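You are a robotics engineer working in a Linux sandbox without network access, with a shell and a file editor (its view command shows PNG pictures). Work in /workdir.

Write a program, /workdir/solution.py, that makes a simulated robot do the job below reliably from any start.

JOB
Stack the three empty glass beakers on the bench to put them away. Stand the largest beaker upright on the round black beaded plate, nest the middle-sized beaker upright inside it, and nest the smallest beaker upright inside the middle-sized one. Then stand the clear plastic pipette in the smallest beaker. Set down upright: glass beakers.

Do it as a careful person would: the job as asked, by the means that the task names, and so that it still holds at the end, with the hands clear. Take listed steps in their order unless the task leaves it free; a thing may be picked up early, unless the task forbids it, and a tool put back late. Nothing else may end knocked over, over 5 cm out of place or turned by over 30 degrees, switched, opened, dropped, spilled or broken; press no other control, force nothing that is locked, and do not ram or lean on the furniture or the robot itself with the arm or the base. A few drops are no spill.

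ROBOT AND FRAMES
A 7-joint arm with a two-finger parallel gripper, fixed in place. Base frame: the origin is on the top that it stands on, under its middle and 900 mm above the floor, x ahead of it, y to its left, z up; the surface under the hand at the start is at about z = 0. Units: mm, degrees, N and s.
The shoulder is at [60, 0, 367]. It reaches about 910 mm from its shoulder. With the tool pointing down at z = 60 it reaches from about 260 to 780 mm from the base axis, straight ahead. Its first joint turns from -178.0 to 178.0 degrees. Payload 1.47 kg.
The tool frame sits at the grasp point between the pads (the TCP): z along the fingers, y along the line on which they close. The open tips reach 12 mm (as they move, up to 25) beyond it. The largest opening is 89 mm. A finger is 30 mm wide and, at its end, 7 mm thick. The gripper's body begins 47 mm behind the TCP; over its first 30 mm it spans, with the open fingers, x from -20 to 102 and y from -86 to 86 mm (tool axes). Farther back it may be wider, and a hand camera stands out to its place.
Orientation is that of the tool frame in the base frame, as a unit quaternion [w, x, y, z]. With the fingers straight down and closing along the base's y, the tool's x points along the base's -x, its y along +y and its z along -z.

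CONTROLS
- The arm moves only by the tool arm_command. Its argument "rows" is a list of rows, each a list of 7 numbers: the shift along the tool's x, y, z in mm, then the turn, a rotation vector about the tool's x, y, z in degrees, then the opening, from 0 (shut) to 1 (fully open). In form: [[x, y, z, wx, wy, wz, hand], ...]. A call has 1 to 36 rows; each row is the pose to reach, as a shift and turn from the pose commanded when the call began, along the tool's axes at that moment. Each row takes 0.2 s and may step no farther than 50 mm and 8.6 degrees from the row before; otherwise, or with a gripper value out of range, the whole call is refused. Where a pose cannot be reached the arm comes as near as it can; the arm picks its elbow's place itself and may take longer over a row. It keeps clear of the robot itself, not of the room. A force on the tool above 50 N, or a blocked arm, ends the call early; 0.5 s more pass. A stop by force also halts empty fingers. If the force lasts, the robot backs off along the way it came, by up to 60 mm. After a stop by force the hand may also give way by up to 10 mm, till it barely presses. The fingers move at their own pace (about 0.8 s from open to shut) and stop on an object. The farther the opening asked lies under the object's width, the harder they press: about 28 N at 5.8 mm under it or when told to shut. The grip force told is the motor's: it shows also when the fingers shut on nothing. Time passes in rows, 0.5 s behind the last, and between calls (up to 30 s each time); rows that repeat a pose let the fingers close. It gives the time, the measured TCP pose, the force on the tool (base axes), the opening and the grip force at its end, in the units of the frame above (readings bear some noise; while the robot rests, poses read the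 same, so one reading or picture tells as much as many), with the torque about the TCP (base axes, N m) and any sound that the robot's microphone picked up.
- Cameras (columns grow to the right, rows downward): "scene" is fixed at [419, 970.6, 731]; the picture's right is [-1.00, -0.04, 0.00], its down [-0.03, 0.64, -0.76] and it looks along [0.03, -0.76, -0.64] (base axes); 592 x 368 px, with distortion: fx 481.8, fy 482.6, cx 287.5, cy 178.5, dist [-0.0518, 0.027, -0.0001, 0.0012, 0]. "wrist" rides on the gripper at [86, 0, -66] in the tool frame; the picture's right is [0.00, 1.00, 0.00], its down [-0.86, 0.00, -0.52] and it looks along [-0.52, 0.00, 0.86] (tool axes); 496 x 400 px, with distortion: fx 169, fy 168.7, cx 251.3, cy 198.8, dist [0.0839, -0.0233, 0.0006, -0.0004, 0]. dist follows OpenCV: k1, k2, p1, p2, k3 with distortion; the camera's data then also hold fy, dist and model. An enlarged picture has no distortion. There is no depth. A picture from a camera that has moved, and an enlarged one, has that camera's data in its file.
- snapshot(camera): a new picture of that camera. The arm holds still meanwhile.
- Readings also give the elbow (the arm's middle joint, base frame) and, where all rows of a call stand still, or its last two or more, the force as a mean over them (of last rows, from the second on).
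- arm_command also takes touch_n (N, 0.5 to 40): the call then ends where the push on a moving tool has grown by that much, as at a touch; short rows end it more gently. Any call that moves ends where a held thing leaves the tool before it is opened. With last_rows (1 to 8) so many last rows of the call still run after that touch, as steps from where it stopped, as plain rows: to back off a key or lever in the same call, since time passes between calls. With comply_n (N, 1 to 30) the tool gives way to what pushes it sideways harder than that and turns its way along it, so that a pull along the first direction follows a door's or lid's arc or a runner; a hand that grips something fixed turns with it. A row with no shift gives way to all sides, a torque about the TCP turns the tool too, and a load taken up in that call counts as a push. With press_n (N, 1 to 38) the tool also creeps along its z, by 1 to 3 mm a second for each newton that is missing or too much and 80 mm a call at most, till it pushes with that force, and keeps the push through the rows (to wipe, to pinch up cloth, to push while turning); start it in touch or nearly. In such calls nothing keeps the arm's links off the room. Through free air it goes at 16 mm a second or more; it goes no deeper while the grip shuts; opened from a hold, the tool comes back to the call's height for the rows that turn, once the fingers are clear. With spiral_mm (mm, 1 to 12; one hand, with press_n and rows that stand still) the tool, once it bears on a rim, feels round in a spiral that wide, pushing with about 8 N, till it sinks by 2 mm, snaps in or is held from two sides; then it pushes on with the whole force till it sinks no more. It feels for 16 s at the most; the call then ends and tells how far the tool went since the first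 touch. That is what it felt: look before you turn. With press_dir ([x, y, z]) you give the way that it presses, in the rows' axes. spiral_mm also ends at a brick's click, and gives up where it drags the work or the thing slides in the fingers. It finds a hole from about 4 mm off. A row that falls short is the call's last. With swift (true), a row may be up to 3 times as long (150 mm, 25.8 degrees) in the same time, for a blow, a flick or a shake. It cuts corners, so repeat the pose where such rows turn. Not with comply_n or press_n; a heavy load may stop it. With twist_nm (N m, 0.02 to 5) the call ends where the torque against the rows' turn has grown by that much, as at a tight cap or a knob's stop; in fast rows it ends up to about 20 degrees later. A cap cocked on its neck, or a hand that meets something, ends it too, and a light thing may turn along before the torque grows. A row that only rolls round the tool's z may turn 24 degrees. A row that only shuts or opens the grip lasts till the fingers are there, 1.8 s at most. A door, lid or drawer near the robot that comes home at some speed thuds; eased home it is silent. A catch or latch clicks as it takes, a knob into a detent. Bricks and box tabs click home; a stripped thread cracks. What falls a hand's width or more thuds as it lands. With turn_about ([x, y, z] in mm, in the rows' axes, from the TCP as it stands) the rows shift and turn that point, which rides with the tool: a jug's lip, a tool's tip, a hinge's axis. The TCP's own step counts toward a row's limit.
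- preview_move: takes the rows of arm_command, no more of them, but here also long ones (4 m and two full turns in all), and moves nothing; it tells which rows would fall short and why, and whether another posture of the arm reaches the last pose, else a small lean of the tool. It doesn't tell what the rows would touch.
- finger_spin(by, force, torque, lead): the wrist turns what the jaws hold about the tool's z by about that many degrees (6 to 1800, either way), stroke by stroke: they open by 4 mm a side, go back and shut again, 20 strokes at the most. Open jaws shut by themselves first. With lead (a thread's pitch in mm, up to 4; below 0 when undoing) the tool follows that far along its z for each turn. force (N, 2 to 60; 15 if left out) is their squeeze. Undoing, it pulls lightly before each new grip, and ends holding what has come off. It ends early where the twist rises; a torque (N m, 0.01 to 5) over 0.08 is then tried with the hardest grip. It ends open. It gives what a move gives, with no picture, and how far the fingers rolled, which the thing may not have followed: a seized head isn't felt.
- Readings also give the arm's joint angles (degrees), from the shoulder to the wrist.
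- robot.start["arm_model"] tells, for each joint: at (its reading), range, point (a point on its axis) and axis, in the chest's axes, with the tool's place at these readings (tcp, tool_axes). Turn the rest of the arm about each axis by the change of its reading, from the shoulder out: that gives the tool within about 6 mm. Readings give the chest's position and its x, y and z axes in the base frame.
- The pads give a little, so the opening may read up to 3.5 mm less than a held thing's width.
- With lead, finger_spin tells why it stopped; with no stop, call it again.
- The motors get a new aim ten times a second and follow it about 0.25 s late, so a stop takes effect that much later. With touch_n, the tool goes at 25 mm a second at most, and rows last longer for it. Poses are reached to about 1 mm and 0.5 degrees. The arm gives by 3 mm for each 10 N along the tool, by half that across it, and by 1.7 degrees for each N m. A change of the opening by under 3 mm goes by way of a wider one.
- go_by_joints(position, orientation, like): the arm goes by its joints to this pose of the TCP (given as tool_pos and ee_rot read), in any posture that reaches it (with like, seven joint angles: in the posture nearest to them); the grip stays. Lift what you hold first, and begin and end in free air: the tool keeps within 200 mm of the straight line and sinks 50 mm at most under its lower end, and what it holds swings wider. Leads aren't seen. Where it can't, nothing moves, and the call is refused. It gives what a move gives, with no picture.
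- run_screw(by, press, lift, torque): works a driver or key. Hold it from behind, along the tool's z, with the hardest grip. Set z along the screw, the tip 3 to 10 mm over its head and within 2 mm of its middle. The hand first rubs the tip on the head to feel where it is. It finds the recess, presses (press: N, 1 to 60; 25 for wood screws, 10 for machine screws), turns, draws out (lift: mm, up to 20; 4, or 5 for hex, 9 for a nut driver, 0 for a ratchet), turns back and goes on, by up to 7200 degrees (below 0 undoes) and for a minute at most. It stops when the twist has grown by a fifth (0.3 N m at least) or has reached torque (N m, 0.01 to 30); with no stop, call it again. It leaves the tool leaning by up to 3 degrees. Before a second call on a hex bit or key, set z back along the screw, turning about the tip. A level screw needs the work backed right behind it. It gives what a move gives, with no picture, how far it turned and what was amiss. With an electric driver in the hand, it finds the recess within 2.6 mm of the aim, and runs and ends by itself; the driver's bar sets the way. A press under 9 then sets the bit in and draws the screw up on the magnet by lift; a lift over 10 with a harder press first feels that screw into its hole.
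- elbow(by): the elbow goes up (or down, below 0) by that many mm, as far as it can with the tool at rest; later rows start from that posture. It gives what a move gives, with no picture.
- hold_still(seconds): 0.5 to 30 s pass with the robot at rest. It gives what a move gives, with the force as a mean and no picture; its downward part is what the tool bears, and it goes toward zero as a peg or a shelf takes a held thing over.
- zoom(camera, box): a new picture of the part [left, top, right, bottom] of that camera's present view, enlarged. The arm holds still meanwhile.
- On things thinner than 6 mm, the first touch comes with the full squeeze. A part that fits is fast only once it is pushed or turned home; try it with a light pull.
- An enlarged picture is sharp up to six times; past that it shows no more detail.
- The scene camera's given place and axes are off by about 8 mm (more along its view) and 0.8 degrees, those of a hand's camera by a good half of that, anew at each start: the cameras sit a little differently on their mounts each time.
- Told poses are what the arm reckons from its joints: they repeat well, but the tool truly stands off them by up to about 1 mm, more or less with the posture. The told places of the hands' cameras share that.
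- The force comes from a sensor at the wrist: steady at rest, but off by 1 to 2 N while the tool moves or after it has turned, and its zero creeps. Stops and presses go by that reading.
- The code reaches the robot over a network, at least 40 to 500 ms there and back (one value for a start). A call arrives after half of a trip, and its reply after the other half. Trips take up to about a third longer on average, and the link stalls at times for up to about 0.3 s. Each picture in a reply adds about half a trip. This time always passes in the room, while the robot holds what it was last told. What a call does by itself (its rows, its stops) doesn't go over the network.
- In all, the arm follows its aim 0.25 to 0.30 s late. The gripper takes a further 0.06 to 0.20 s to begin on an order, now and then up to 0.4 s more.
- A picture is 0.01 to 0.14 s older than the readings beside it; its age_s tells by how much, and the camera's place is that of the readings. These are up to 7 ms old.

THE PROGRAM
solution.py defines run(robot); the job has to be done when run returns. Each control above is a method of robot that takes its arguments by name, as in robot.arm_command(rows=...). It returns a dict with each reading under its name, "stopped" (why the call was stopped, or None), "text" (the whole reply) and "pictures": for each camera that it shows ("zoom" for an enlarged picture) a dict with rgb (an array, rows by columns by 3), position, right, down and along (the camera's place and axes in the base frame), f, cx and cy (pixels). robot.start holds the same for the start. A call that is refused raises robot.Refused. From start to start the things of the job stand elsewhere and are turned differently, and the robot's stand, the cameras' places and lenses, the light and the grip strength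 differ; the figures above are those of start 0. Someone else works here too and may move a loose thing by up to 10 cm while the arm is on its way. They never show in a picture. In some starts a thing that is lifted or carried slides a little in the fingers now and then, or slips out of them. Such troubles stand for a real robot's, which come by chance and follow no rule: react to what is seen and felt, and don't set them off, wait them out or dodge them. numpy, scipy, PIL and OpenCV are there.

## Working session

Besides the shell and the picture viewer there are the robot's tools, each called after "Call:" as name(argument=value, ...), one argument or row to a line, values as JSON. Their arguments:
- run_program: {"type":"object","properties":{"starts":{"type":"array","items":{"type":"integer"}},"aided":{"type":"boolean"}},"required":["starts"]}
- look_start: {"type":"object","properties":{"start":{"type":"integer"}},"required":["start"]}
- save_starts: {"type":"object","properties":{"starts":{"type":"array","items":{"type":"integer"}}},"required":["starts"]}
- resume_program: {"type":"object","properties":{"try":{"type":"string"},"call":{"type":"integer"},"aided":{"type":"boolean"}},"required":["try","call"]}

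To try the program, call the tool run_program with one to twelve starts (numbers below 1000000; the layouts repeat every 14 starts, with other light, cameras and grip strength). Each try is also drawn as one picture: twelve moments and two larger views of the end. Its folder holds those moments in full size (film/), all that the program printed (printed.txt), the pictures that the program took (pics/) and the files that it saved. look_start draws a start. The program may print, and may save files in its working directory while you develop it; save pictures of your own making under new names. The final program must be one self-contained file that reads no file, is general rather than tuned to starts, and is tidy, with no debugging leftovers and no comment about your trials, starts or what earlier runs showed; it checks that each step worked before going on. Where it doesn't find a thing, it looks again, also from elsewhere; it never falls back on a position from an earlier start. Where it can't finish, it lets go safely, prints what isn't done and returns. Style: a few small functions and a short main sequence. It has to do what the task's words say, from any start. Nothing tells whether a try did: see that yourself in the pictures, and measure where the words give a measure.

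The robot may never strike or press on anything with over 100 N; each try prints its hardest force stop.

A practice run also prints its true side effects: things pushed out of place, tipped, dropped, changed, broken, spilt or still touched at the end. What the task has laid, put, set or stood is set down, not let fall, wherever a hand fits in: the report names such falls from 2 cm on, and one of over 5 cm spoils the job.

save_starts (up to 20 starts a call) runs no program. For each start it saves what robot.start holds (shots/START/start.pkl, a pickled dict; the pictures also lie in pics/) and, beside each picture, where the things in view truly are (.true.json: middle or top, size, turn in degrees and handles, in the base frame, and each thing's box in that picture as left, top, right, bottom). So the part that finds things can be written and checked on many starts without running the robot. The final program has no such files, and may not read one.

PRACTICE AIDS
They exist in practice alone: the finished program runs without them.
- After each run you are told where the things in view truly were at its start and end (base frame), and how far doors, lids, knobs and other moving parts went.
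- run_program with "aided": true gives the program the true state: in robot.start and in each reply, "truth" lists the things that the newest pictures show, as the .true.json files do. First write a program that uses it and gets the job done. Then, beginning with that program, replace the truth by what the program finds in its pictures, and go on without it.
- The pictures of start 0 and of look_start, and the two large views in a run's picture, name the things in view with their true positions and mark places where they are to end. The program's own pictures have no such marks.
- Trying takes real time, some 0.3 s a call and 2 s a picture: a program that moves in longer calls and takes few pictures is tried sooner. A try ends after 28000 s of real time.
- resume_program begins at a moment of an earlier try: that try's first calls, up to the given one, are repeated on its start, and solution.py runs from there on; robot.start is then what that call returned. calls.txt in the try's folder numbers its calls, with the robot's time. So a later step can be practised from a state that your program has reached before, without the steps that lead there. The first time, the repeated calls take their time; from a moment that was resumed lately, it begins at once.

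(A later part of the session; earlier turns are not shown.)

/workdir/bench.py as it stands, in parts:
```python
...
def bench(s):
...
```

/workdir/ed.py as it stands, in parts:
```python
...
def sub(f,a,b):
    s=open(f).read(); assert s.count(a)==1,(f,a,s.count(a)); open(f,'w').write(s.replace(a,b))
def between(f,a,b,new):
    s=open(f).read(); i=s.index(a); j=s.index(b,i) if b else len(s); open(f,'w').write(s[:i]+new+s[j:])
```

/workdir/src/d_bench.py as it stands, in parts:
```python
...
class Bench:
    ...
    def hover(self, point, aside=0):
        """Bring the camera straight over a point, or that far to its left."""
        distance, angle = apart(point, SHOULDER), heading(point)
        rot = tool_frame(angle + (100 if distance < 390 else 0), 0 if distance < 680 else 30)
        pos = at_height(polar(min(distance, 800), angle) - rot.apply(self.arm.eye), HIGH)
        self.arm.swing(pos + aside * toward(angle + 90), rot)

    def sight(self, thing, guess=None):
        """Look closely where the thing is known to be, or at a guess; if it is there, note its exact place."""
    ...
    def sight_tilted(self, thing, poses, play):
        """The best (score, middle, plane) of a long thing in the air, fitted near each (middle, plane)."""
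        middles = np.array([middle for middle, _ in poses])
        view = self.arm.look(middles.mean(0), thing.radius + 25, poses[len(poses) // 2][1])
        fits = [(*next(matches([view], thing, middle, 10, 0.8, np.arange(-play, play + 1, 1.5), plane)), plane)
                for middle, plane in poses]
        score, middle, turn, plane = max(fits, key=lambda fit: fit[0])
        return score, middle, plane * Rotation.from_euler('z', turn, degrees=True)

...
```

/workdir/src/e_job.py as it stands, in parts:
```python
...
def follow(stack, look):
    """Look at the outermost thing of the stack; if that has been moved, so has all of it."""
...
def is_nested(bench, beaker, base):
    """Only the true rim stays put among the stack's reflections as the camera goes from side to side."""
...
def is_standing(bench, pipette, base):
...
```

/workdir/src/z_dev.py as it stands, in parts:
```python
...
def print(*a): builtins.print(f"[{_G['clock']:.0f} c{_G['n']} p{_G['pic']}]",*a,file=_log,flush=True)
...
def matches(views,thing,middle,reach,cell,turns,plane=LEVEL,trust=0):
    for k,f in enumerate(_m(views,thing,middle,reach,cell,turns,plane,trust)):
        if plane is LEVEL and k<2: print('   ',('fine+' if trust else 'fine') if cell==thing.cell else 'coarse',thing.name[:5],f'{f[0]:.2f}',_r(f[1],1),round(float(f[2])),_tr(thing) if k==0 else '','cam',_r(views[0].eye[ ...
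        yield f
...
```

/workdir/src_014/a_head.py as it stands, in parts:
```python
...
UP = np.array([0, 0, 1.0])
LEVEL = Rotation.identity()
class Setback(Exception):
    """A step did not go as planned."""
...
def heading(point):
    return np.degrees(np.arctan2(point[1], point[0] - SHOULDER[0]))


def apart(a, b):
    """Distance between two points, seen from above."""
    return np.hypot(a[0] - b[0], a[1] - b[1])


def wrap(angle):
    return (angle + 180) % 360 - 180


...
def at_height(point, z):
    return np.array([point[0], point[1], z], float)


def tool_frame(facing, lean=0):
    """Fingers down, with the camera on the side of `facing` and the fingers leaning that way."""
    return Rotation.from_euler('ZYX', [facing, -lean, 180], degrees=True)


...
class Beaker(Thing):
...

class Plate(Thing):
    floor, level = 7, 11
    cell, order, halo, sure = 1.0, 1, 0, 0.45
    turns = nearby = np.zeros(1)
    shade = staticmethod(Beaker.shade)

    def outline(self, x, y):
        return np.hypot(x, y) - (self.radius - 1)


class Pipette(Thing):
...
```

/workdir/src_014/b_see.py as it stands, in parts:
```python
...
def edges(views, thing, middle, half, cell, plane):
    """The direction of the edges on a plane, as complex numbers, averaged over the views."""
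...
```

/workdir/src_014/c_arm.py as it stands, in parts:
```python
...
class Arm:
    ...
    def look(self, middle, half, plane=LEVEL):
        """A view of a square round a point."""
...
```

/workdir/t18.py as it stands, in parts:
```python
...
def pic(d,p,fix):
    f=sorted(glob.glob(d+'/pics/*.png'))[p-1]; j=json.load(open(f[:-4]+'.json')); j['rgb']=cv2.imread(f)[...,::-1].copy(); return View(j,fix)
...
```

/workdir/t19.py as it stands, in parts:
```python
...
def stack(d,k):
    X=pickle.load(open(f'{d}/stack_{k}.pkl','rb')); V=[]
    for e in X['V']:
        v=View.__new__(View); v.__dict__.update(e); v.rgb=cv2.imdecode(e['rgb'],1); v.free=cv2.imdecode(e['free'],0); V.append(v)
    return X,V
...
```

```bash
cd /workdir && cat src/e_job.py src/z_dev.py; cat mk.sh ed.py off.py lg.sh t19.py t18.py
```

```text
# ---------------------------------------------------------------- the steps of the job

def grasp(bench, thing, offset, rot, slack, hold):
    """Close in on a thing, looking again at each stage as it may get moved; grip it and lift it."""
    arm = bench.arm
    arm.grip(slack)
    top, entry = way_in(thing.spot + offset, rot)[:2]
    arm.swing(top, rot)
    arm.move(entry, rot, touch=6)
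    for stage in (2, 3, 3):
        if not bench.sight(thing):
            raise Setback(f'the {thing.name} has been moved')
        arm.move(way_in(thing.spot + offset, rot)[stage], rot, touch=5, within=4)
    arm.move(thing.spot + offset, rot, touch=4, within=8)
    arm.take_hold(thing, hold)
    over, _, entry = way_in(arm.pos, rot)[3:0:-1]
    arm.move(over, step=8)
    arm.move(entry if abs(facing_and_lean(rot)[1]) > 5 else over + 20 * UP, step=20)


def take_from_outside(bench, beaker):
    """A far beaker is gripped with the hand leaning and, if need be, by the ends of the fingers."""
    out, slack = heading(beaker.spot), min(OPEN, 2 * beaker.radius + 20)
    options = [((beaker.height - 18) * UP - short * toward(out + yaw), tool_frame(out + yaw, lean),
                abs(yaw) / 40 + lean / 20 + 2 * short)
               for yaw in range(-80, 81, 10) for lean in (0, 15, 25, 35, 45, 55, 65)
               for short in (0, 6, 12)[:3 if lean > 40 else 1]]
    offset, rot, risk = bench.plan(beaker.spot, options, slack, beaker)
    if risk > 100:
        raise Setback(f'there is no clear way to the {beaker.name}')
    grasp(bench, beaker, offset, rot, slack, 2 * beaker.radius - 10)


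def take_from_within(bench, beaker):
    """Where the hand cannot come straight down on the beaker, it is first put in a better place."""
    for tolerable in (8, 100):
        options = [((beaker.height + 2) * UP, tool_frame(heading(beaker.spot) + yaw), abs(yaw) / 50)
                   for yaw in range(-100, 101, 25)]
        offset, rot, risk = bench.plan(beaker.spot, options, beaker.spread, beaker)
        if risk < tolerable:
            grasp(bench, beaker, offset, rot, 0, beaker.spread)
            beaker.spot = at_height(bench.arm.origin[0], beaker.spot[2])  # the fingers have centred it
            return
        take_from_outside(bench, beaker)
        put_aside(bench)
        bench.find(beaker)
    raise Setback(f'the {beaker.name} cannot be reached from above')


def plan_place(bench, spot, point, lean, *spared):
    """The offset and tool frame that bring a point of the load to a spot, with the hand across the arm."""
    arm = bench.arm
    now = wrap(facing_and_lean(arm.rot)[0] - heading(arm.pos))
    frames = {yaw: tool_frame(heading(spot) + yaw, lean) for yaw in (-95, -70, -45, 45, 70, 95)}
    options = [(-rot.apply(point), rot, abs(yaw - now) / 40) for yaw, rot in frames.items() if abs(yaw - now) < 140]
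    offset, rot, _ = bench.plan(spot, options, arm.slack, arm.load, *spared)
    if rot is None:
        raise Setback(f'the {arm.load.name} cannot be brought to its place')
    return offset, rot


def over_free_spot(bench):
    """Bring the load, turned as it was picked up, 30 mm over a free part of the bench near the plate."""
    arm = bench.arm
    spot = bench.free_spot(arm.load, bench.things[0].spot)
    offset, rot = plan_place(bench, spot, arm.in_hand(arm.load.spot), facing_and_lean(arm.origin[1])[1])
    bench.carry(spot + offset + 30 * UP, rot)


def put_aside(bench):
    arm = bench.arm
    over_free_spot(bench)
    arm.move(arm.pos - 42 * UP, touch=3, within=28)
    arm.let_go()
    arm.withdraw()


def follow(stack, look):
    """Look at the outermost thing of the stack; if that has been moved, so has all of it."""
    guide = stack[:2][-1]
    before, seen = guide.spot, look(guide)
    if apart(guide.spot, before) > 2:
        for thing in set(stack) - {guide}:
            thing.spot = thing.spot + guide.spot - before
    return seen


def line_up(bench, stack, offset, rot):
    """Bring the hand to an offset from the last thing of the stack, even if that gets moved."""
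    arm, base = bench.arm, stack[-1]
    for _ in range(3):
        bench.carry(base.spot + offset + 45 * UP, rot)
        if follow(stack, bench.sight):
            arm.move(base.spot + offset, rot, step=20)
            if follow(stack, bench.sight):
                return
        arm.move(at_height(arm.pos, max(HIGH, arm.pos[2])), step=25)
        if not follow(stack, bench.glance):
            break
    raise Setback(f'the {base.name} is not where it was')


def nest(bench, beaker, stack):
    """Stand a beaker on or in the last thing of the stack."""
    arm, base = bench.arm, stack[-1]
    (take_from_within if beaker.spread else take_from_outside)(bench, beaker)
    offset, rot = plan_place(bench, base.spot, arm.in_hand(beaker.spot), facing_and_lean(arm.origin[1])[1], *stack)
    brim = max(thing.spot[2] + thing.height for thing in stack) - base.spot[2]
    line_up(bench, stack, offset + (brim + 20) * UP, rot)
    for nudge in (0, *(2 * toward(angle) for angle in (0, 180, 90, 270))):
        foot = base.spot + offset + nudge
        arm.move(foot + (brim + 8) * UP, rot, step=15)
        arm.move(foot + (base.floor - 8) * UP, rot, touch=3, within=np.inf)
        if arm.pos[2] - foot[2] < min(base.height - 4, 35):
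            return arm.let_go()
    raise Setback(f'the {beaker.name} catches on the {base.name}')


def is_nested(bench, beaker, base):
    """Only the true rim stays put among the stack's reflections as the camera goes from side to side."""
    middle, views = base.spot + (base.floor + beaker.level) * UP, []
    for aside in (-90, 0, 90):
        bench.hover(base.spot, aside)
        views.append(bench.arm.look(middle, base.radius + 15))
    score, place, turn = next(matches(views, beaker, middle, base.radius - beaker.radius, 0.4, beaker.nearby))
    if score > 0:
        beaker.spot = at_height(beaker.spot, base.spot[2] + base.floor)
    return score > 0


def take_pipette(bench, pipette):
    """Grip the bulb with the hand leaning toward the tip, so that it can be stood up by a small turn."""
    options = [(59 * toward(pipette.turn) + 27 * UP, tool_frame(pipette.turn + 180 + yaw, 30), 3 * abs(yaw))
               for yaw in (0, -8, 8, -16, 16)]
    offset, rot, risk = bench.plan(pipette.spot, options, 28, pipette)
    if risk > 200:
        raise Setback(f'there is no clear way to the {pipette.name}')
    grasp(bench, pipette, offset, rot, 28, 0)


def pipette_in_hand(bench, pipette):
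    """The pipette's tip and the way it points, in the tool frame, as seen against bare wood."""
    arm = bench.arm
    over_free_spot(bench)
    pivot = arm.pos + arm.rot.apply(arm.in_hand(pipette.spot + 55 * toward(pipette.turn) + 6 * UP) * [1, 0, 1])
    planes = [arm.rot * Rotation.from_euler('y', 148 + tilt, degrees=True) for tilt in np.arange(-20, 21, 2)]
    score, middle, plane = bench.sight_tilted(pipette, [(pivot - p.apply([55, 0, 0]), p) for p in planes], 3)
    if score < 0.45:
        raise Setback(f'the {pipette.name} is askew in the hand')
    way = plane.apply([-1, 0, 0])
    return arm.rot.inv().apply([middle + pipette.radius * way - arm.pos, way])


def stand(bench, pipette, stack, slant=19):
    """Slide the pipette into the last beaker, tip first, slanting toward the side where it will rest."""
    arm, base = bench.arm, stack[-1]
    take_pipette(bench, pipette)
    tip, way = pipette_in_hand(bench, pipette)
    offset, rot = plan_place(bench, base.spot + 7 * UP, tip, slant - np.degrees(np.arctan2(way[0], way[2])), *stack)
    ahead = toward(facing_and_lean(rot)[0])
    line_up(bench, stack, offset + 60 * ahead + 110 * UP, rot)
    for across, height in ((-6, 100), (-6, 50), (8, 7)):
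        arm.move(base.spot + offset + across * ahead + height * UP, rot, touch=3)
    arm.let_go()
    arm.move(arm.pos - rot.apply(60 * UP), step=12)


def is_standing(bench, pipette, base):
    poses = [(base.spot + 73 * UP + 16 * toward(side), Rotation.from_euler('ZY', [side, -63], degrees=True))
             for side in range(0, 360, 15)]
    for aside in (0, 130, -130):
        bench.hover(base.spot, aside)
        if bench.sight_tilted(pipette, poses, 12)[0] > 0.45:
            return True
    return False


def recover(bench):
    """After a setback: put down what is in the hand and get clear."""
    arm = bench.arm
    if arm.load:
        arm.move(arm.pos + 30 * UP, step=15)
        put_aside(bench)
    else:
        arm.withdraw()


def achieve(bench, thing, stack):
    """Add a thing to the stack, trying again if need be, until a look shows that it is there."""
    step, check = (stand, is_standing) if isinstance(thing, Pipette) else (nest, is_nested)
    for attempts_left in range(6, -1, -1):
        try:
            recover(bench)
            if thing.seen and apart(thing.spot, stack[0].spot) < stack[0].radius and check(bench, thing, stack[-1]):
                return
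            if attempts_left:
                bench.find(thing)
                step(bench, thing, stack)
        except (Setback, bench.arm.robot.Refused) as trouble:
            print(f'Setback: {trouble}.')
    raise Setback(f'the {thing.name} could not be put in its place')


def first_heading(robot, plate):
    """The direction of the plate, roughly, from the pictures at hand."""
    views = [View(picture) for picture in robot.start['pictures'].values()]
    fits = [next(matches([view], plate, plate.level * UP, 900, 5, plate.turns)) for view in views]
    return heading(max(fits, key=lambda fit: fit[0])[1])


def run(robot):
    plate = Plate('plate', 62.5, 21)
    large = Beaker('large beaker', 36.2, 95, floor=4)
    middle = Beaker('middle-sized beaker', 27.2, 73, floor=5, spread=20)
    small = Beaker('small beaker', 23.2, 60, floor=4, spread=12)
    pipette = Pipette('pipette', 78, 13)
    things = [plate, large, middle, small, pipette]
    bench = Bench(Arm(robot), things, first_heading(robot, plate))
    stack = [plate]
    try:
        bench.find(plate)
        for thing in things[1:]:
            achieve(bench, thing, stack)
            stack.append(thing)
        print('The beakers are nested on the plate and the pipette stands in the smallest.')
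    except (Setback, robot.Refused) as trouble:
        print(f'Stopped: {trouble}. Not in place:', ', '.join(thing.name for thing in things[len(stack):]))
        with suppress(Setback, robot.Refused):
            recover(bench)


# ================= dev logging =================
import builtins, time, pickle, traceback, functools
_log=open('log.txt','w'); _G={'t':{},'clock':0,'n':0,'pic':0,'views':[]}
_N={'large beaker':'large glass beaker','middle-sized beaker':'glass beaker','small beaker':'small glass beaker','plate':'beaded black coaster','pipette':'short plastic pipette'}
def print(*a): builtins.print(f"[{_G['clock']:.0f} c{_G['n']} p{_G['pic']}]",*a,file=_log,flush=True)
def _r(x,n=0): return np.round(x,n).tolist() if n else np.round(x).astype(int).tolist()
class _Proxy:
    def __init__(s,r): s._r=r; s.start=r.start; s.Refused=r.Refused; s._see(r.start)
    def _see(s,rep):
        for t in rep.get('truth') or []: _G['t'][t['name']]=dict(t,at=_G['n'])
        _G['clock']=rep.get('clock',_G['clock']); _G['pic']+=len(rep.get('pictures') or {})
    def __getattr__(s,k):
        def f(**kw):
            _G['n']+=1
            try: rep=getattr(s._r,k)(**kw)
            except s.Refused as e: print('REFUSED',k,str(e)[:150]); raise
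            s._see(rep)
            snd=[l for l in rep['text'].split('\n') if 'sound' in l.lower() or 'heard' in l.lower()]
            if rep.get('stopped') or snd: print('  stop',k,(rep.get('stopped') or '').replace('the force on the tool changed by as much as was asked','touch')[:60],snd,rep.get('tool_pos'),rep.get('wrist_force'),'w',rep.get('width'))
            _G['rep']=rep if 'tool_pos' in rep else _G.get('rep')
            return rep
        return f
def _tr(thing):
    t=_G['t'].get(_N[thing.name]); return '' if t is None else f"truth{'' if t['at']==_G['n'] else '(old)'} {_r(t['centre'])} tilt {t['tilt']} yaw {t['yaw']}"
_m=matches
def matches(views,thing,middle,reach,cell,turns,plane=LEVEL,trust=0):
    for k,f in enumerate(_m(views,thing,middle,reach,cell,turns,plane,trust)):
        if plane is LEVEL and k<2: print('   ',('fine+' if trust else 'fine') if cell==thing.cell else 'coarse',thing.name[:5],f'{f[0]:.2f}',_r(f[1],1),round(float(f[2])),_tr(thing) if k==0 else '','cam',_r(views[0].eye[2]))
        yield f
def _wrap(o,name,show):
    f=getattr(o,name) if o else globals()[name]
    def g(*a,**k):
        t=time.time(); r=f(*a,**k); print(name,show(r,*a),f'{time.time()-t:.0f}s'); return r
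    setattr(o,name,g) if o else globals().__setitem__(name,g)
_wrap(Bench,'plan',lambda r,b,o,*a:None if r[0] is None else f'yaw {wrap(facing_and_lean(r[1])[0]-heading(o)):.0f} lean {facing_and_lean(r[1])[1]:.0f} risk {r[2]:.1f} r {apart(o,SHOULDER):.0f} off {_r(r[0])}')
_wrap(Bench,'free_spot',lambda r,*a:_r(r))
_wrap(Bench,'carry',lambda r,b,*a:(_r(b.arm.pos),_r(_G['rep']['joint angles']),b.arm.width))
_wrap(Bench,'sight_tilted',lambda r,b,t,*a:(round(float(r[0]),2),_r(r[1]),_r(r[2].as_euler('ZYX',degrees=True)),_tr(t)))
_isn=is_nested
def is_nested(b,beaker,base):
    V=[]; _l=b.arm.look
    b.arm.look=lambda *a:V.append(_l(*a)) or V[-1]
    r=_isn(b,beaker,base); del b.arm.look
    pickle.dump(dict(V=[dict(v.__dict__,rgb=cv2.imencode('.png',v.rgb)[1],free=cv2.imencode('.png',v.free)[1]) for v in V],T=_G['t'],spot=beaker.spot,turn=beaker.turn),open(f'stack_{beaker.name[0]}.pkl','wb'))
    return r
_pic=Arm.picture
def _picture(a,*x):
    v=_pic(a,*x); t=a.load and _G['t'].get(_N[a.load.name])
    if t and t['at']==_G['n']:
        c=a.load.spot+(5 if a.load.name=='pipette' else a.load.height/2)*UP; d=a.rot.inv().apply(np.array(t['centre'])-a.pos)-a.in_hand(c)
        print('    held' if np.linalg.norm(d)<3.5 else '    SLID',a.load.name[:5],_r(d),'tilt',t['tilt'],'w',a.width)
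    return v
Arm.picture=_picture
_wrap(Arm,'take_hold',lambda r,a,*x:(_r(a.pos,1),a.width,_r(_G['rep']['joint angles'])))
_wrap(Arm,'let_go',lambda r,a,*x:(_r(a.pos,1),a.width))
_wrap(None,'calibrate',lambda r,*a:_r(r,1))
_wrap(None,'first_heading',lambda r,*a:_r(r))
_wrap(None,'pipette_in_hand',lambda r,*a:(_r(r[0]),_r(r[1],2)))
for _k in ('is_nested','is_standing'): _wrap(None,_k,lambda r,*a:r)
def _dump(r,b,*a):
    enc=lambda v:dict(v.__dict__,rgb=cv2.imencode('.png',v.rgb)[1],free=cv2.imencode('.png',v.free)[1])
    pickle.dump(dict(wide=[enc(v) for v in b.wide],T=_G['t'],clutter=b.clutter,top=b.top,room=b.elbow_room,things=[(t.name,t.spot,t.turn) for t in b.things]),open('survey.pkl','wb')); return len(b.clutter)
_wrap(Bench,'survey',_dump)
_run=run
def run(robot):
    t=time.time()
    try: _run(_Proxy(robot))
    except Exception: print(traceback.format_exc())
    print('END real',round(time.time()-t))
#!/bin/bash
# mk.sh dev|final
cd /workdir
if [ "$1" = dev ]; then cat src/[a-e]_*.py src/z_dev.py > solution.py; else cat src/[a-e]_*.py > solution.py; fi
python3 -m pyflakes solution.py 2>/dev/null | head; python3 -c "import ast;ast.parse(open('solution.py').read())"; wc -l solution.py
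A,B,C,D,E,Z=[f'/workdir/src/{n}.py' for n in ('a_head','b_see','c_arm','d_bench','e_job','z_dev')]
def sub(f,a,b):
    s=open(f).read(); assert s.count(a)==1,(f,a,s.count(a)); open(f,'w').write(s.replace(a,b))
def between(f,a,b,new):
    s=open(f).read(); i=s.index(a); j=s.index(b,i) if b else len(s); open(f,'w').write(s[:i]+new+s[j:])
exec(''.join(open(f'/workdir/src/{n}.py').read() for n in ('a_head','b_see','c_arm','d_bench','e_job')))
import pickle,sys,time
from montage import montage
class _R:
    def __init__(s,k): s.start=pickle.load(open(f'/workdir/shots/{k%14}/start.pkl','rb'))
def load(d):
    X=pickle.load(open(d+'/survey.pkl','rb')); V=[]
    for e in X['wide']:
        v=View.__new__(View); v.__dict__.update(e); v.rgb=cv2.imdecode(e['rgb'],1); v.free=cv2.imdecode(e['free'],0); V.append(v)
    things=[Plate('plate',62.5,21),Beaker('large beaker',36.2,95,floor=4),Beaker('middle-sized beaker',27.2,73,floor=5,spread=20),Beaker('small beaker',23.2,60,floor=4,spread=12),Pipette('pipette',78,13)]
    for t,(n,s,u) in zip(things,X['things']): t.spot,t.turn,t.seen=s,u,True
    b=Bench(Arm(_R(int(d.split('start')[1]))),things,0); b.wide=V; b.clutter,b.top,b.elbow_room=X['clutter'],X['top'],X['room']
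    return b,X
#!/bin/bash
# lg.sh run-prefix : brief logs
for d in runs/$1*; do echo "== $d"; grep -E "Setback|plan|SLID|left the|tilted|in_hand|END|Not done|nested on|Error|Traceback|REFUSED|thud|sound" $d/log.txt | cut -c1-${W:-150} | head -${N:-30}; done
exec(open('off.py').read())
import glob
def stack(d,k):
    X=pickle.load(open(f'{d}/stack_{k}.pkl','rb')); V=[]
    for e in X['V']:
        v=View.__new__(View); v.__dict__.update(e); v.rgb=cv2.imdecode(e['rgb'],1); v.free=cv2.imdecode(e['free'],0); V.append(v)
    return X,V
L=Beaker('large glass beaker',36.2,95); M=Beaker('glass beaker',27.2,73); S=Beaker('small glass beaker',23.2,60)
if __name__=='__main__':
  for d in sorted(glob.glob('runs/014_*')):
    out=[]
    for th,k,prev,z,r in ((L,'l',None,101,20),(M,'m','l',83,9),(S,'s','m',74,4)):
        X,V=stack(d,k); c=at_height(X['T'][th.name]['centre'],z)
        s,p,t=next(matches(V,th,c,r,.4,th.nearby)); out.append(f"{k} {s:.2f} e{apart(p,c):.1f} t{wrap(t-X['T'][th.name]['yaw']):4.0f}")
        if prev: out.append(f"(abs {next(matches(stack(d,prev)[1],th,c,r,.4,th.nearby))[0]:.2f})")
    print(d[9:].ljust(8),*out)
  montage([v.rgb[...,::-1] for k in 'ms' for v in stack(d,k)[1]],3,'v/a.png')
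exec(open('off.py').read())
import glob,re,json
def pic(d,p,fix):
    f=sorted(glob.glob(d+'/pics/*.png'))[p-1]; j=json.load(open(f[:-4]+'.json')); j['rgb']=cv2.imread(f)[...,::-1].copy(); return View(j,fix)
M=Beaker('m',27.2,73); S=Beaker('s',23.2,60)
if __name__=='__main__':
  for d in sorted(glob.glob('runs/01[23]_*')):
    T=open(d+'/log.txt').read(); fix=np.array(eval(re.search(r'calibrate (\[.*?\])',T)[1])); R={}
    for m in re.finditer(r'p(\d+)\] +fine\+ (large|middl|small) [\d.]+ \[([-\d.]+), ([-\d.]+), ([\d.]+)\] \S+ truth \[(-?\d+), (-?\d+), (\d+)\] tilt \d+ yaw (\S+) cam (\d+)\n.*is_nested True',T):
        R[m[2]]=(int(m[1]),np.array([int(m[6]),int(m[7]),0.]),float(m[9]))
    out=[]
    for th,n,prev,z in ((M,'middl','large',83),(S,'small','middl',74)):
        if n in R and prev in R:
            p,c,yaw=R[n]
            for q in (p,R[prev][0]):
                v=pic(d,q,fix)
                out+=[next(matches([v],th,c+z*UP,r,.3,t))[0] for r,t in ((2.5,yaw+np.arange(-15,16,7.5)),(15,th.nearby))]
    print(d[5:],np.round(out,2))
```

```bash
cd /workdir && cat > t20.py <<'EOF'
exec(open('t19.py').read().split("if __name__")[0])
D=sorted(glob.glob('runs/014_*'))
data={(d,k):stack(d,k) for d in D for k in 'lms'}
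for d in D:
    print(d[9:],*[f"{k} spot err {apart(data[d,k][0]['spot'],data[d,k][0]['T'][th.name]['centre']):.1f} turn err {wrap(data[d,k][0]['turn']-data[d,k][0]['T'][th.name]['yaw']):.0f} |" for th,k in ((L,'l'),(M,'m'),(S,'s'))])
for cell in (0.3,0.4):
  for halo in (0.6,0.3,0):
    for dz in (0,):
      Beaker.halo=halo
      out=[]
      for th,k,prev,z in ((M,'m','l',83),(S,'s','m',74)):
        P,A=[],[]
        for d in D:
            X,V=data[d,k]; c=at_height(X['spot'],z+dz)
            P.append(next(matches(V,th,c,2.5,cell,X['turn']+np.array([-8,0,8])))[0])
            A.append(next(matches(data[d,prev][1],th,c,2.5,cell,X['turn']+np.array([-8,0,8])))[0])
        out.append(f"{k} P {np.round(P,2)} A {np.round(A,2)}")
      print(cell,halo,dz,*out)
EOF
python3 t20.py
```

```text
start1 l spot err 1.2 turn err -14 | m spot err 2.0 turn err 1 | s spot err 0.3 turn err 5 |
start10 l spot err 1.0 turn err -1 | m spot err 0.3 turn err 8 | s spot err 1.0 turn err 2 |
start12 l spot err 1.0 turn err 9 | m spot err 0.8 turn err 9 | s spot err 0.4 turn err 3 |
start13 l spot err 1.0 turn err 2 | m spot err 1.7 turn err 7 | s spot err 1.6 turn err 2 |
start6 l spot err 1.1 turn err -7 | m spot err 1.0 turn err 9 | s spot err 1.2 turn err 5 |
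start8 l spot err 1.0 turn err -7 | m spot err 0.5 turn err 11 | s spot err 1.1 turn err -2 |
0.3 0.6 0 m P [0.21 0.23 0.23 0.22 0.27 0.24] A [0.05 0.06 0.05 0.04 0.05 0.08] s P [0.18 0.17 0.16 0.17 0.22 0.17] A [0.1  0.11 0.1  0.1  0.14 0.14]
0.3 0.3 0 m P [0.24 0.24 0.25 0.24 0.28 0.25] A [0.08 0.09 0.07 0.06 0.07 0.12] s P [0.27 0.25 0.24 0.26 0.3  0.26] A [0.17 0.18 0.16 0.17 0.2  0.21]
0.3 0 0 m P [0.26 0.26 0.27 0.26 0.3  0.26] A [0.12 0.13 0.1  0.09 0.1  0.15] s P [0.35 0.34 0.33 0.35 0.37 0.36] A [0.27 0.26 0.23 0.26 0.27 0.28]
0.4 0.6 0 m P [0.2  0.22 0.21 0.21 0.25 0.22] A [0.05 0.06 0.05 0.03 0.04 0.08] s P [0.15 0.16 0.15 0.16 0.19 0.17] A [0.09 0.1  0.09 0.09 0.12 0.13]
0.4 0.3 0 m P [0.22 0.23 0.23 0.23 0.26 0.22] A [0.08 0.09 0.08 0.06 0.07 0.12] s P [0.24 0.24 0.23 0.25 0.27 0.25] A [0.15 0.17 0.15 0.17 0.19 0.2 ]
0.4 0 0 m P [0.24 0.24 0.25 0.24 0.28 0.24] A [0.11 0.12 0.1  0.09 0.1  0.15] s P [0.32 0.32 0.31 0.33 0.35 0.33] A [0.25 0.25 0.22 0.26 0.26 0.28]
```

```bash
cd /workdir && cat > t21.py <<'EOF'
exec(open('t19.py').read().split("if __name__")[0])
import matplotlib; matplotlib.use('Agg'); import matplotlib.pyplot as plt
D=sorted(glob.glob('runs/014_*'))
data={(d,k):stack(d,k) for d in D for k in 'lms'}
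fig,ax=plt.subplots(2,2,figsize=(14,9))
for i,(th,k,prev,z) in enumerate(((M,'m','l',83),(S,'s','m',74))):
    for d in D:
        X,V=data[d,k]; c=at_height(X['spot'],z)
        s,c,t=next(matches(V,th,c,2.5,.3,X['turn']+np.array([-8,0,8])))
        for kk,col in ((k,'b'),(prev,'r')):
            F=edges(data[d,kk][1],th,c,42,.3,LEVEL); n=len(F)//2; y,x=np.mgrid[-n:n+1,-n:n+1]*.3
            R=np.hypot(x,y); A=np.arctan2(y,x); v=np.real(F*np.exp(-2j*A)); m=np.abs(wrap(np.degrees(A)-t))>50
            rs=np.arange(8,40,.3); ax[i,0].plot(rs,[v[m&(np.abs(R-r)<.2)].mean() for r in rs],col,lw=.7)
            if d==D[0] and kk==k: ax[i,1].imshow(v,cmap='gray')
    ax[i,0].grid()
plt.tight_layout(); plt.savefig('v/a.png',dpi=80)
EOF
python3 t21.py
```

```text
Traceback (most recent call last):
  File "/workdir/t21.py", line 2, in <module>
    import matplotlib; matplotlib.use('Agg'); import matplotlib.pyplot as plt
    ^^^^^^^^^^^^^^^^^
ModuleNotFoundError: No module named 'matplotlib'
```

View /workdir/v/a.png

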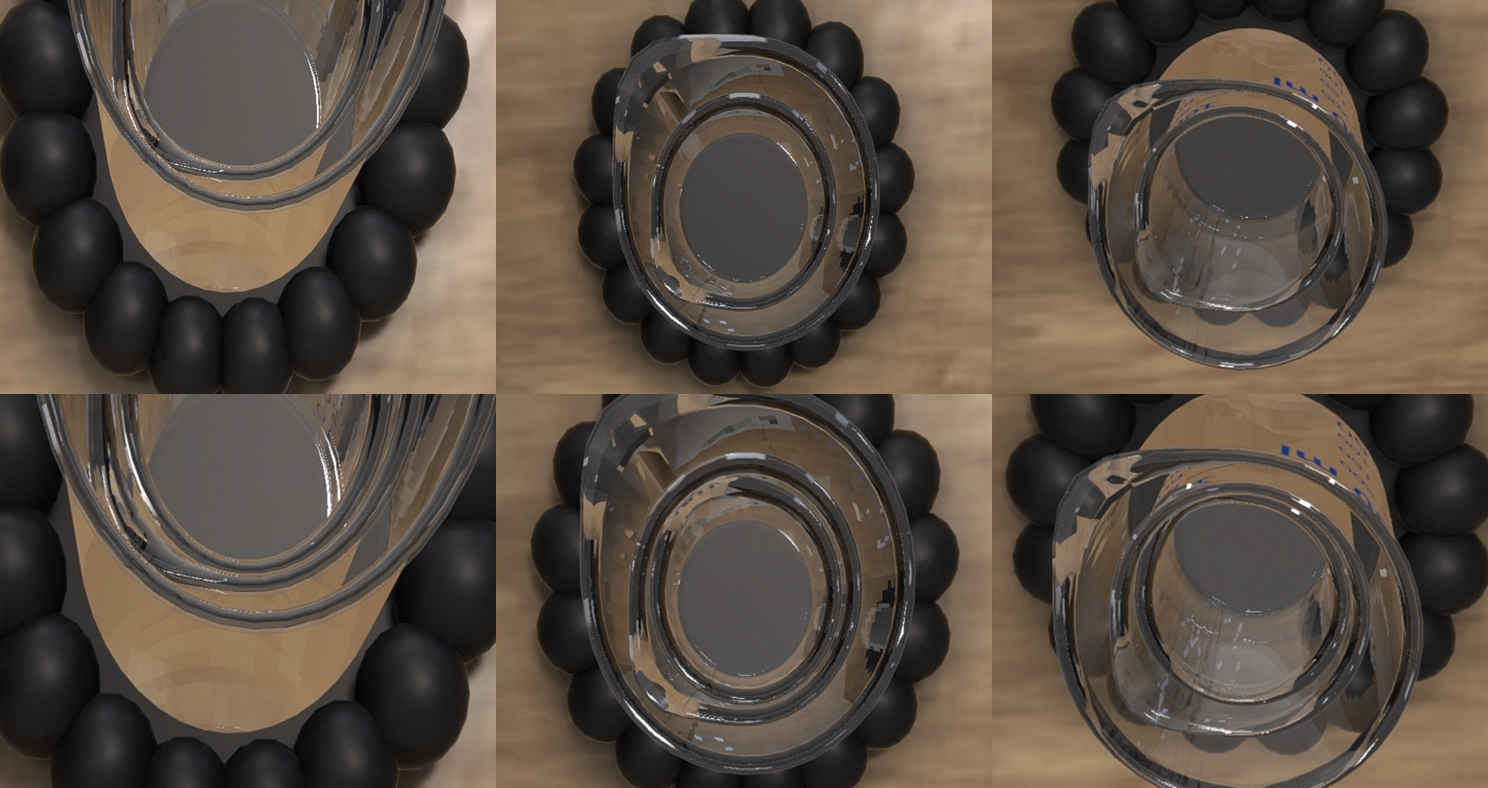

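```bash
cd /workdir && cat > t21.py <<'EOF'
exec(open('t19.py').read().split("if __name__")[0])
D=sorted(glob.glob('runs/014_*'))
data={(d,k):stack(d,k) for d in D for k in 'lms'}
for sel in (slice(1,2),slice(0,3)):
  for i,(th,k,prev,z) in enumerate(((M,'m','l',83),(S,'s','m',74))):
    rs=th.radius+np.arange(-7,4.1,.6); P={k:[],prev:[]}
    for d in D:
        X,V=data[d,k]; c=at_height(X['spot'],z)
        s,c,t=next(matches(V[sel],th,c,2.5,.3,X['turn']+np.array([-8,0,8])))
        for kk in (k,prev):
            F=edges(data[d,kk][1][sel],th,c,42,.3,LEVEL); n=len(F)//2; y,x=np.mgrid[-n:n+1,-n:n+1]*.3
            R=np.hypot(x,y); A=np.arctan2(y,x); v=np.real(F*np.exp(-2j*A)); m=np.abs(wrap(np.degrees(A)-t))>50
            P[kk].append([v[m&(np.abs(R-r)<.3)].mean() for r in rs])
    f=lambda a:' '.join(f'{100*x:3.0f}' for x in a)
    print(k,sel); print('  dr',' '.join(f'{x:3.0f}' for x in 10*(rs-th.radius))); print('Pmin',f(np.min(P[k],0))); print('Pavg',f(np.mean(P[k],0))); print('Aavg',f(np.mean(P[prev],0))); print('Amax',f(np.max(P[prev],0)))
EOF
python3 t21.py
```

```text
m slice(1, 2, None)
  dr -70 -64 -58 -52 -46 -40 -34 -28 -22 -16 -10  -4   2   8  14  20  26  32  38
Pmin   3   3   5   4   7  47  59  41  44  28  33  37  22   5   4   4   0   1   1
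Pavg  12   9   8   9  16  63  74  50  50  36  36  44  30   8   7   6   4   7   5
Aavg   1   1   3   3   3   3   6  11  17  21  20  19  15  12  11   8   7   9   5
Amax   3   5  15   9   8   7   9  21  36  50  33  29  30  18  18  11  15  13   9
s slice(1, 2, None)
  dr -70 -64 -58 -52 -46 -40 -34 -28 -22 -16 -10  -4   2   8  14  20  26  32  38
Pmin   9  17  15  23  26  29  25  26  25  39  35  45  40  23  24  28  19  14  16
Pavg  18  27  24  31  34  32  32  32  36  45  43  50  47  34  32  33  30  24  24
Aavg   8  12   9   8   7   8  10  12  21  29  36  36  30  31  28  26  28  26  26
Amax  17  21  16  13  12  13  22  29  34  37  41  47  38  39  35  34  40  46  37
m slice(0, 3, None)
  dr -70 -64 -58 -52 -46 -40 -34 -28 -22 -16 -10  -4   2   8  14  20  26  32  38
Pmin   1   2   1   2   7  27  35  30  32  24  27  33  20   6   4   4   6   4   6
Pavg   4   2   3   4  10  28  41  33  35  26  31  36  24   9   5   6   9   9  11
Aavg   0   0   1   1   1   1   2   3   5   7   7   6   6   5   6   8  11  11  12
Amax   1   1   3   2   2   3   3   5   9  21  12   7  10   8   7  10  14  16  18
s slice(0, 3, None)
  dr -70 -64 -58 -52 -46 -40 -34 -28 -22 -16 -10  -4   2   8  14  20  26  32  38
Pmin   4   3   2   4   7  14  15  19  20  27  28  33  30  25  20  19  15  13  15
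Pavg   7  12  12  14  16  18  23  26  26  30  32  35  32  26  23  24  20  18  18
Aavg   1   2   3   3   3   4   7   8  12  15  19  20  19  19  19  18  18  20  20
Amax   6   7   7   7   5   7  10  11  21  23  24  24  23  24  22  20  26  29  24
```

```bash
cd /workdir && cat > t22.py <<'EOF'
exec(open('t19.py').read().split("if __name__")[0])
D=sorted(glob.glob('runs/014_*'))
data={(d,k):stack(d,k) for d in D for k in 'lms'}
class Mouth(Beaker):
    w=4
    def outline(s,x,y): return -super().outline(x,y)-s.w
for sel in (slice(1,2),slice(0,3)):
 for w in (3.3,3.6,3.9):
  for halo in (0.6,):
      Mouth.halo=halo; Mouth.w=w
      out=[]
      for th,k,prev,z in ((L,'l',None,101),(M,'m','l',83),(S,'s','m',74)):
        P,A,E=[],[],[]; mo=Mouth('',th.radius,th.height)
        for d in D:
            X,V=data[d,k]; c=at_height(X['spot'],z)
            s,p,t=next(matches(V[sel],mo,c,5,.3,X['turn']+np.array([-8,0,8]))); P.append(s); E.append(apart(p,X['T'][th.name]['centre']))
            if prev: A.append(next(matches(data[d,prev][1][sel],mo,c,5,.3,X['turn']+np.array([-8,0,8])))[0])
        f=lambda a:' '.join(f'{100*x:2.0f}' for x in a)
        out.append(f"| {k} P {f(P)} A {f(A)} E {max(E):.1f}")
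      print(sel.start,w,halo,*out)
EOF
python3 t22.py
```

```text
1 3.3 0.6 | l P 42 47 42 48 47 47 A  E 1.5 | m P 36 38 38 38 42 38 A 22 21 19 21 21 24 E 1.1 | s P 35 41 43 44 45 41 A 27 27 29 30 25 26 E 1.1
1 3.6 0.6 | l P 52 53 50 54 53 54 A  E 1.3 | m P 42 49 45 47 52 48 A 20 20 17 19 20 22 E 1.1 | s P 43 50 51 53 53 50 A 27 24 28 27 26 31 E 1.2
1 3.9 0.6 | l P 57 55 52 53 54 56 A  E 1.6 | m P 47 52 48 48 54 54 A 20 20 16 18 19 22 E 1.4 | s P 46 53 49 52 53 52 A 27 27 27 30 26 35 E 1.3
0 3.3 0.6 | l P 24 27 22 25 27 27 A  E 1.2 | m P 22 26 22 22 27 27 A  6  6  6  5  6  9 E 1.1 | s P 21 22 24 24 25 22 A 14 14 12 13 13 15 E 1.2
0 3.6 0.6 | l P 27 29 22 25 28 29 A  E 1.5 | m P 25 30 24 24 28 30 A  5  6  5  5  6  8 E 1.5 | s P 26 27 28 28 25 24 A 14 13 12 13 12 14 E 1.3
0 3.9 0.6 | l P 28 30 24 23 28 29 A  E 1.8 | m P 26 30 24 23 28 30 A  5  6  5  5  6  8 E 1.4 | s P 26 27 27 27 25 25 A 13 12 12 11 11 14 E 1.2
```

```bash
cd /workdir && for d in runs/014_*; do echo == $d; tail -22 $d/log.txt | grep -v "fine" | cut -c1-190; done | head -90
```

```text
== runs/014_start1
[392 c270 p86]   stop arm_command stopped in row 1: touch; the commanded pose now lies on the  [] [392.4, 165.0, 29.1] [-0.2, 0.0, 0.7] w 27.9
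[393 c271 p86] take_hold ([392.4, 165.1, 29.2], 12.4, [36, 38, -6, 120, -4, 52, 170]) 2s
[397 c273 p86] free_spot [293, 247, 0] 0s
[397 c273 p86] plan yaw -95 lean 30 risk 0.0 r 340 off [-39, 44, 29] 0s
[403 c276 p86] carry ([254, 291, 59], [60, 25, 8, 138, -48, 42, 159], 12.0) 12s
[404 c278 p87]     held pipet [2, -1, 2] tilt 88 w 12.0
[404 c278 p87] sight_tilted (0.62, [295, 247, 36], [132, 0, 0], 'truth [296, 246, 34] tilt 88 yaw -139.0') 5s
[404 c278 p87] pipette_in_hand ([108, -1, 89], [0.87, 0.0, 0.5]) 16s
[404 c278 p87] plan yaw -95 lean -41 risk 0.0 r 497 off [-16, 17, 138] 0s
[412 c281 p87] carry ([424, 332, 308], [39, 14, -15, 109, 44, 78, 55], 12.0) 17s
[414 c283 p88]     held pipet [3, 0, 1] tilt 18 w 12.0
[417 c286 p89]     held pipet [3, 0, 2] tilt 18 w 12.0
[428 c290 p89] let_go ([390.0, 372.0, 160.9], 27.9) 2s
[436 c297 p90] sight_tilted (0.76, [385, 374, 98], [135, -63, 0], 'truth [385, 374, 88] tilt 28 yaw 177.0') 12s
[436 c297 p90] is_standing True 14s
[436 c297 p90] The beakers are nested on the plate and the pipette stands in the smallest.
[436 c297 p90] END real 876
== runs/014_start10
[398 c241 p81]   stop arm_command stopped in row 1: touch; the commanded pose now lies on the  [] [243.0, -160.4, 29.0] [0.1, -0.1, 0.6] w 28.1
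[400 c242 p81] take_hold ([243.8, -160.8, 29.4], 11.9, [-27, 24, -5, 149, -22, 35, 171]) 3s
[404 c244 p81] free_spot [500, -19, 0] 0s
[404 c244 p81] plan yaw -95 lean 30 risk 0.0 r 440 off [7, 58, 29] 0s
[412 c247 p81] carry ([507, 39, 59], [2, 36, 14, 119, -48, 50, 151], 11.9) 16s
[413 c249 p82]     held pipet [3, 0, 2] tilt 89 w 11.9
[413 c249 p82] sight_tilted (0.62, [498, -28, 31], [83, -4, 0], 'truth [499, -22, 35] tilt 89 yaw 172.0') 7s
[413 c249 p82] pipette_in_hand ([109, -1, 101], [0.83, -0.0, 0.56]) 23s
[413 c249 p82] plan yaw -95 lean -37 risk 0.0 r 302 off [-3, 27, 146] 0s
[424 c252 p82] carry ([360, 16, 318], [-9, -23, -11, 145, 30, 76, 55], 11.9) 20s
[426 c254 p83]     held pipet [3, 0, 1] tilt 22 w 11.9
[430 c257 p84]     held pipet [3, 1, 1] tilt 22 w 11.9
[442 c261 p84] let_go ([355.4, 67.7, 169.7], 28.4) 3s
[453 c268 p85] sight_tilted (0.57, [354, 69, 97], [100, -63, -9], 'truth [354, 70, 88] tilt 29 yaw 95.0') 9s
[453 c268 p85] is_standing True 15s
[453 c268 p85] The beakers are nested on the plate and the pipette stands in the smallest.
[453 c268 p85] END real 907
== runs/014_start12
[341 c239 p81]   stop arm_command stopped in row 1: touch; the commanded pose now lies on the  [] [393.1, 163.9, 29.2] [0.1, 0.0, 0.7] w 28.0
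[342 c240 p81] take_hold ([392.9, 164.6, 29.2], 12.4, [34, 38, -4, 120, -5, 52, 170]) 2s
[346 c242 p81] free_spot [290, 250, 0] 0s
[346 c242 p81] plan yaw -95 lean 30 risk 0.0 r 340 off [-39, 44, 29] 0s
[352 c245 p81] carry ([251, 294, 59], [58, 25, 11, 138, -49, 43, 159], 12.4) 13s
[353 c247 p82]     held pipet [3, -1, 1] tilt 88 w 12.4
[353 c247 p82] sight_tilted (0.62, [298, 245, 29], [132, -6, 0], 'truth [293, 248, 35] tilt 88 yaw -138.0') 6s
[353 c247 p82] pipette_in_hand ([107, -1, 106], [0.81, 0.0, 0.59]) 18s
[353 c247 p82] plan yaw -95 lean -35 risk 0.0 r 506 off [-19, 19, 148] 0s
[362 c250 p82] carry ([424, 348, 318], [38, 12, -9, 107, 37, 74, 62], 12.4) 17s
[364 c252 p83]     held pipet [2, 0, 2] tilt 24 w 12.4
[367 c255 p84]     held pipet [3, -1, 1] tilt 23 w 12.4
[378 c259 p84] let_go ([389.1, 386.6, 171.1], 28.4) 2s
[387 c266 p85] sight_tilted (0.66, [387, 385, 94], [140, -61, 22], 'truth [386, 386, 89] tilt 29 yaw -154.0') 12s
[387 c266 p85] is_standing True 16s
[387 c266 p85] The beakers are nested on the plate and the pipette stands in the smallest.
[387 c266 p85] END real 798
== runs/014_start13
[432 c301 p91]   stop arm_command stopped in row 1: touch; the commanded pose now lies on the  [] [392.3, 166.4, 28.8] [0.2, 0.5, 0.6] w 27.9
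[434 c302 p91] take_hold ([392.3, 166.4, 28.8], 12.3, [36, 38, -6, 119, -4, 52, 170]) 2s
[437 c304 p91] free_spot [312, 257, 0] 0s
[437 c304 p91] plan yaw -95 lean 30 risk 0.0 r 360 off [-39, 44, 29] 0s
[442 c307 p91] carry ([274, 301, 58], [59, 27, 7, 135, -47, 43, 157], 12.3) 11s
[444 c309 p92]     SLID pipet [3, 1, 2] tilt 89 w 12.3
[444 c309 p92] sight_tilted (0.65, [316, 248, 29], [130, -6, 0], 'truth [314, 253, 35] tilt 89 yaw -140.0') 4s
[444 c309 p92] pipette_in_hand ([107, 2, 106], [0.81, -0.0, 0.59]) 16s
[444 c309 p92] plan yaw -95 lean -35 risk 0.0 r 534 off [-16, 22, 148] 0s
[452 c312 p92] carry ([458, 356, 319], [34, 18, -7, 100, 37, 75, 63], 12.3) 16s
[453 c314 p93]     held pipet [2, 1, 1] tilt 24 w 12.3
[457 c317 p94]     held pipet [2, 1, 1] tilt 24 w 12.3
[468 c321 p94] let_go ([423.0, 396.5, 171.2], 28.5) 2s
[477 c328 p95] sight_tilted (0.71, [423, 397, 95], [124, -62, -17], 'truth [422, 397, 88] tilt 29 yaw -153.0') 12s
[477 c328 p95] is_standing True 15s
[477 c328 p95] The beakers are nested on the plate and the pipette stands in the smallest.
[477 c328 p95] END real 952
== runs/014_start6
[424 c239 p81]   stop arm_command stopped in row 1: touch; the commanded pose now lies on the  [] [286.8, 58.8, 29.2] [0.1, 0.4, 0.6] w 27.9
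[426 c240 p81] take_hold ([286.5, 58.7, 29.3], 12.4, [24, 24, -3, 150, -17, 35, 174]) 3s
[430 c242 p81] free_spot [435, 267, 0] 0s
[430 c242 p81] plan yaw -95 lean 30 risk 25.2 r 460 off [-30, 51, 29] 0s
[437 c245 p81] carry ([404, 318, 60], [46, 37, 7, 115, -43, 49, 146], 12.1) 14s
[439 c247 p82]     held pipet [1, 0, 1] tilt 88 w 12.1
[439 c247 p82] sight_tilted (0.61, [438, 260, 32], [121, -4, 0], 'truth [435, 266, 35] tilt 88 yaw -150.0') 7s
[439 c247 p82] pipette_in_hand ([109, 1, 101], [0.83, -0.0, 0.56]) 21s
[439 c247 p82] plan yaw -95 lean -37 risk 0.0 r 415 off [-20, 17, 147] 0s
[449 c250 p82] carry ([321, 321, 318], [31, -3, 2, 126, 37, 74, 56], 12.1) 19s
[450 c252 p83]     held pipet [1, -1, 1] tilt 22 w 12.1
[455 c255 p84]     held pipet [1, 0, 1] tilt 22 w 12.1
[467 c259 p84] let_go ([281.0, 354.5, 169.5], 28.5) 2s
[477 c266 p85] sight_tilted (0.54, [278, 352, 91], [145, -61, -22], 'truth [277, 353, 88] tilt 29 yaw 151.0') 16s
[477 c266 p85] is_standing True 19s
[477 c266 p85] The beakers are nested on the plate and the pipette stands in the smallest.
[477 c266 p85] END real 938
```

```bash
cd /workdir && cat > t23.py <<'EOF'
exec(open('t18.py').read().split("if __name__")[0])
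P=Pipette('p',78,13)
for d in sorted(glob.glob('runs/014_*')):
    T=open(d+'/log.txt').read(); fix=np.array(eval(re.search(r'calibrate (\[.*?\])',T)[1]))
    p=int(re.search(r'p(\d+)\] pipette_in_hand',T)[1]); v=pic(d,p,fix)
    pos=np.array(eval(re.findall(r'carry \((\[.*?\])',T)[-2]),float)
    tr=re.search(r'sight_tilted.*truth (\[.*?\]) tilt \d+ yaw (\S+)\'',T); c=np.array(eval(tr[1]))
    yaw=float(re.findall(r'plan yaw (\S+) lean 30',T)[-1]); fs=np.array(eval(re.findall(r'free_spot (\[.*?\])',T)[-1]))
    rot=tool_frame(heading(fs)+yaw,30)
    z=eval(re.findall(r'take_hold \((\[.*?\])',T)[-1])[2]
    pv=tool_frame(180,30).inv().apply([-4,0,6-z]); pivot=pos+rot.apply(pv)
    out=[]
    for tilt in range(-10,11,2):
        pl=rot*Rotation.from_euler('y',148+tilt,degrees=True); mid=pivot-pl.apply([55,0,0])
        s,m,t=next(matches([v],P,mid,10,.8,np.arange(-3,3.1,1.5),pl)); out.append(f"{tilt}:{100*s:.0f}({pl.inv().apply(m-mid)[0]:.0f})")
    pl=rot*Rotation.from_euler('y',148,degrees=True)
    print(d[9:],np.round(pl.inv().apply(c-(pivot-pl.apply([55,0,0])))),*out)
EOF
python3 t23.py
```

```text
start1 [-3. -1.  0.] -10:75(-2) -8:77(-2) -6:80(-2) -4:83(-2) -2:85(-2) 0:85(-1) 2:85(0) 4:83(1) 6:81(1) 8:80(1) 10:79(2)
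start10 [-3. -0.  1.] -10:75(-2) -8:77(-1) -6:79(-1) -4:81(-1) -2:82(0) 0:83(0) 2:83(1) 4:82(2) 6:80(2) 8:78(2) 10:76(3)
start12 [-3. -0.  1.] -10:75(-2) -8:78(-2) -6:81(-2) -4:83(-2) -2:85(-1) 0:85(-1) 2:85(0) 4:83(1) 6:80(2) 8:77(2) 10:76(2)
start13 [-3.  1.  2.] -10:76(-2) -8:79(-2) -6:82(-2) -4:84(-2) -2:86(-2) 0:86(-1) 2:86(-1) 4:85(1) 6:83(1) 8:80(2) 10:77(2)
start6 [-2. -0.  0.] -10:74(-2) -8:76(-2) -6:79(-1) -4:82(-1) -2:83(-1) 0:84(0) 2:84(1) 4:81(2) 6:79(2) 8:76(2) 10:74(3)
start8 [-2.  2. -1.] -10:74(-2) -8:76(-2) -6:79(-2) -4:81(-2) -2:82(-2) 0:82(-1) 2:80(1) 4:78(1) 6:75(1) 8:74(2) 10:72(2)
```

```bash
cd /workdir && cat > e1.py <<'EOF'
from ed import *
sub(A,'''class Plate(Thing):''','''class Mouth(Beaker):
    """The inner edge of a beaker's rim, which stands out even among the reflections in a stack."""
    sure = 0.39

    def outline(self, x, y):
        return -super().outline(x, y) - 3.9


class Plate(Thing):''')
sub(D,'''        view = self.arm.look(middles.mean(0), thing.radius + 25, poses[len(poses) // 2][1])
''','''        view = self.arm.look(middles.mean(0), thing.radius + 25, poses[len(poses) // 2][1])
        view.free[:] = 1  # it shows between the fingers as well
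''')
between(E,'def is_nested','def take_pipette','''def is_nested(bench, beaker, stack):
    """Whether the beaker's mouth is seen where it is when the beaker stands on the floor of the one before."""
    base = stack[-1]
    for aside in (0, 30, -30):
        bench.hover(base.spot, aside)
        follow(stack, bench.glance)
        mouth = Mouth(beaker.name, beaker.radius, beaker.height, base.spot + base.floor * UP)
        if bench.sight(mouth):
            beaker.spot, beaker.turn = mouth.spot, mouth.turn
            return True
    return False


''')
sub(E,'''def is_standing(bench, pipette, base):
''','''def is_standing(bench, pipette, stack):
    """Whether the pipette is seen leaning in the last beaker, to whichever side."""
    base = stack[-1]
''')
sub(E,'check(bench, thing, stack[-1])','check(bench, thing, stack)')
sub(E,'''    if score < 0.45:
        raise Setback(f'the {pipette.name} is askew''','''    if score < 0.5:
        raise Setback(f'the {pipette.name} is askew''')
between(Z,'_isn=is_nested','_pic=Arm.picture','')
EOF
python3 e1.py && cat > t22.py <<'EOF'
exec(open('t19.py').read().split("if __name__")[0])
D=sorted(glob.glob('runs/014_*'))
data={(d,k):stack(d,k) for d in D for k in 'lms'}
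out=[]
for th,k,prev,z in ((L,'l',None,101),(M,'m','l',83),(S,'s','m',74)):
    P,A,E=[],[],[]; mo=Mouth('',th.radius,th.height)
    for d in D:
        X,V=data[d,k]; c=at_height(X['spot'],z)
        s,p,t=next(matches(V[1:2],mo,c,15,.3,mo.nearby)); P.append(s); E.append(apart(p,X['T'][th.name]['centre']))
        if prev: A.append(next(matches(data[d,prev][1][1:2],mo,c,15,.3,mo.nearby))[0])
    f=lambda a:' '.join(f'{100*x:2.0f}' for x in a)
    print(f"| {k} P {f(P)} A {f(A)} E {np.round(E,1)}")
EOF
python3 t22.py
```

```text
| l P 58 57 55 55 55 57 A  E [0.3 0.2 0.4 1.6 0.9 0.5]
| m P 51 54 50 50 56 55 A 23 23 23 23 23 25 E [0.2 1.  0.5 1.4 1.3 0.7]
| s P 48 51 49 51 53 52 A 26 29 27 29 29 34 E [0.5 0.4 1.1 1.3 1.2 0.4]
```

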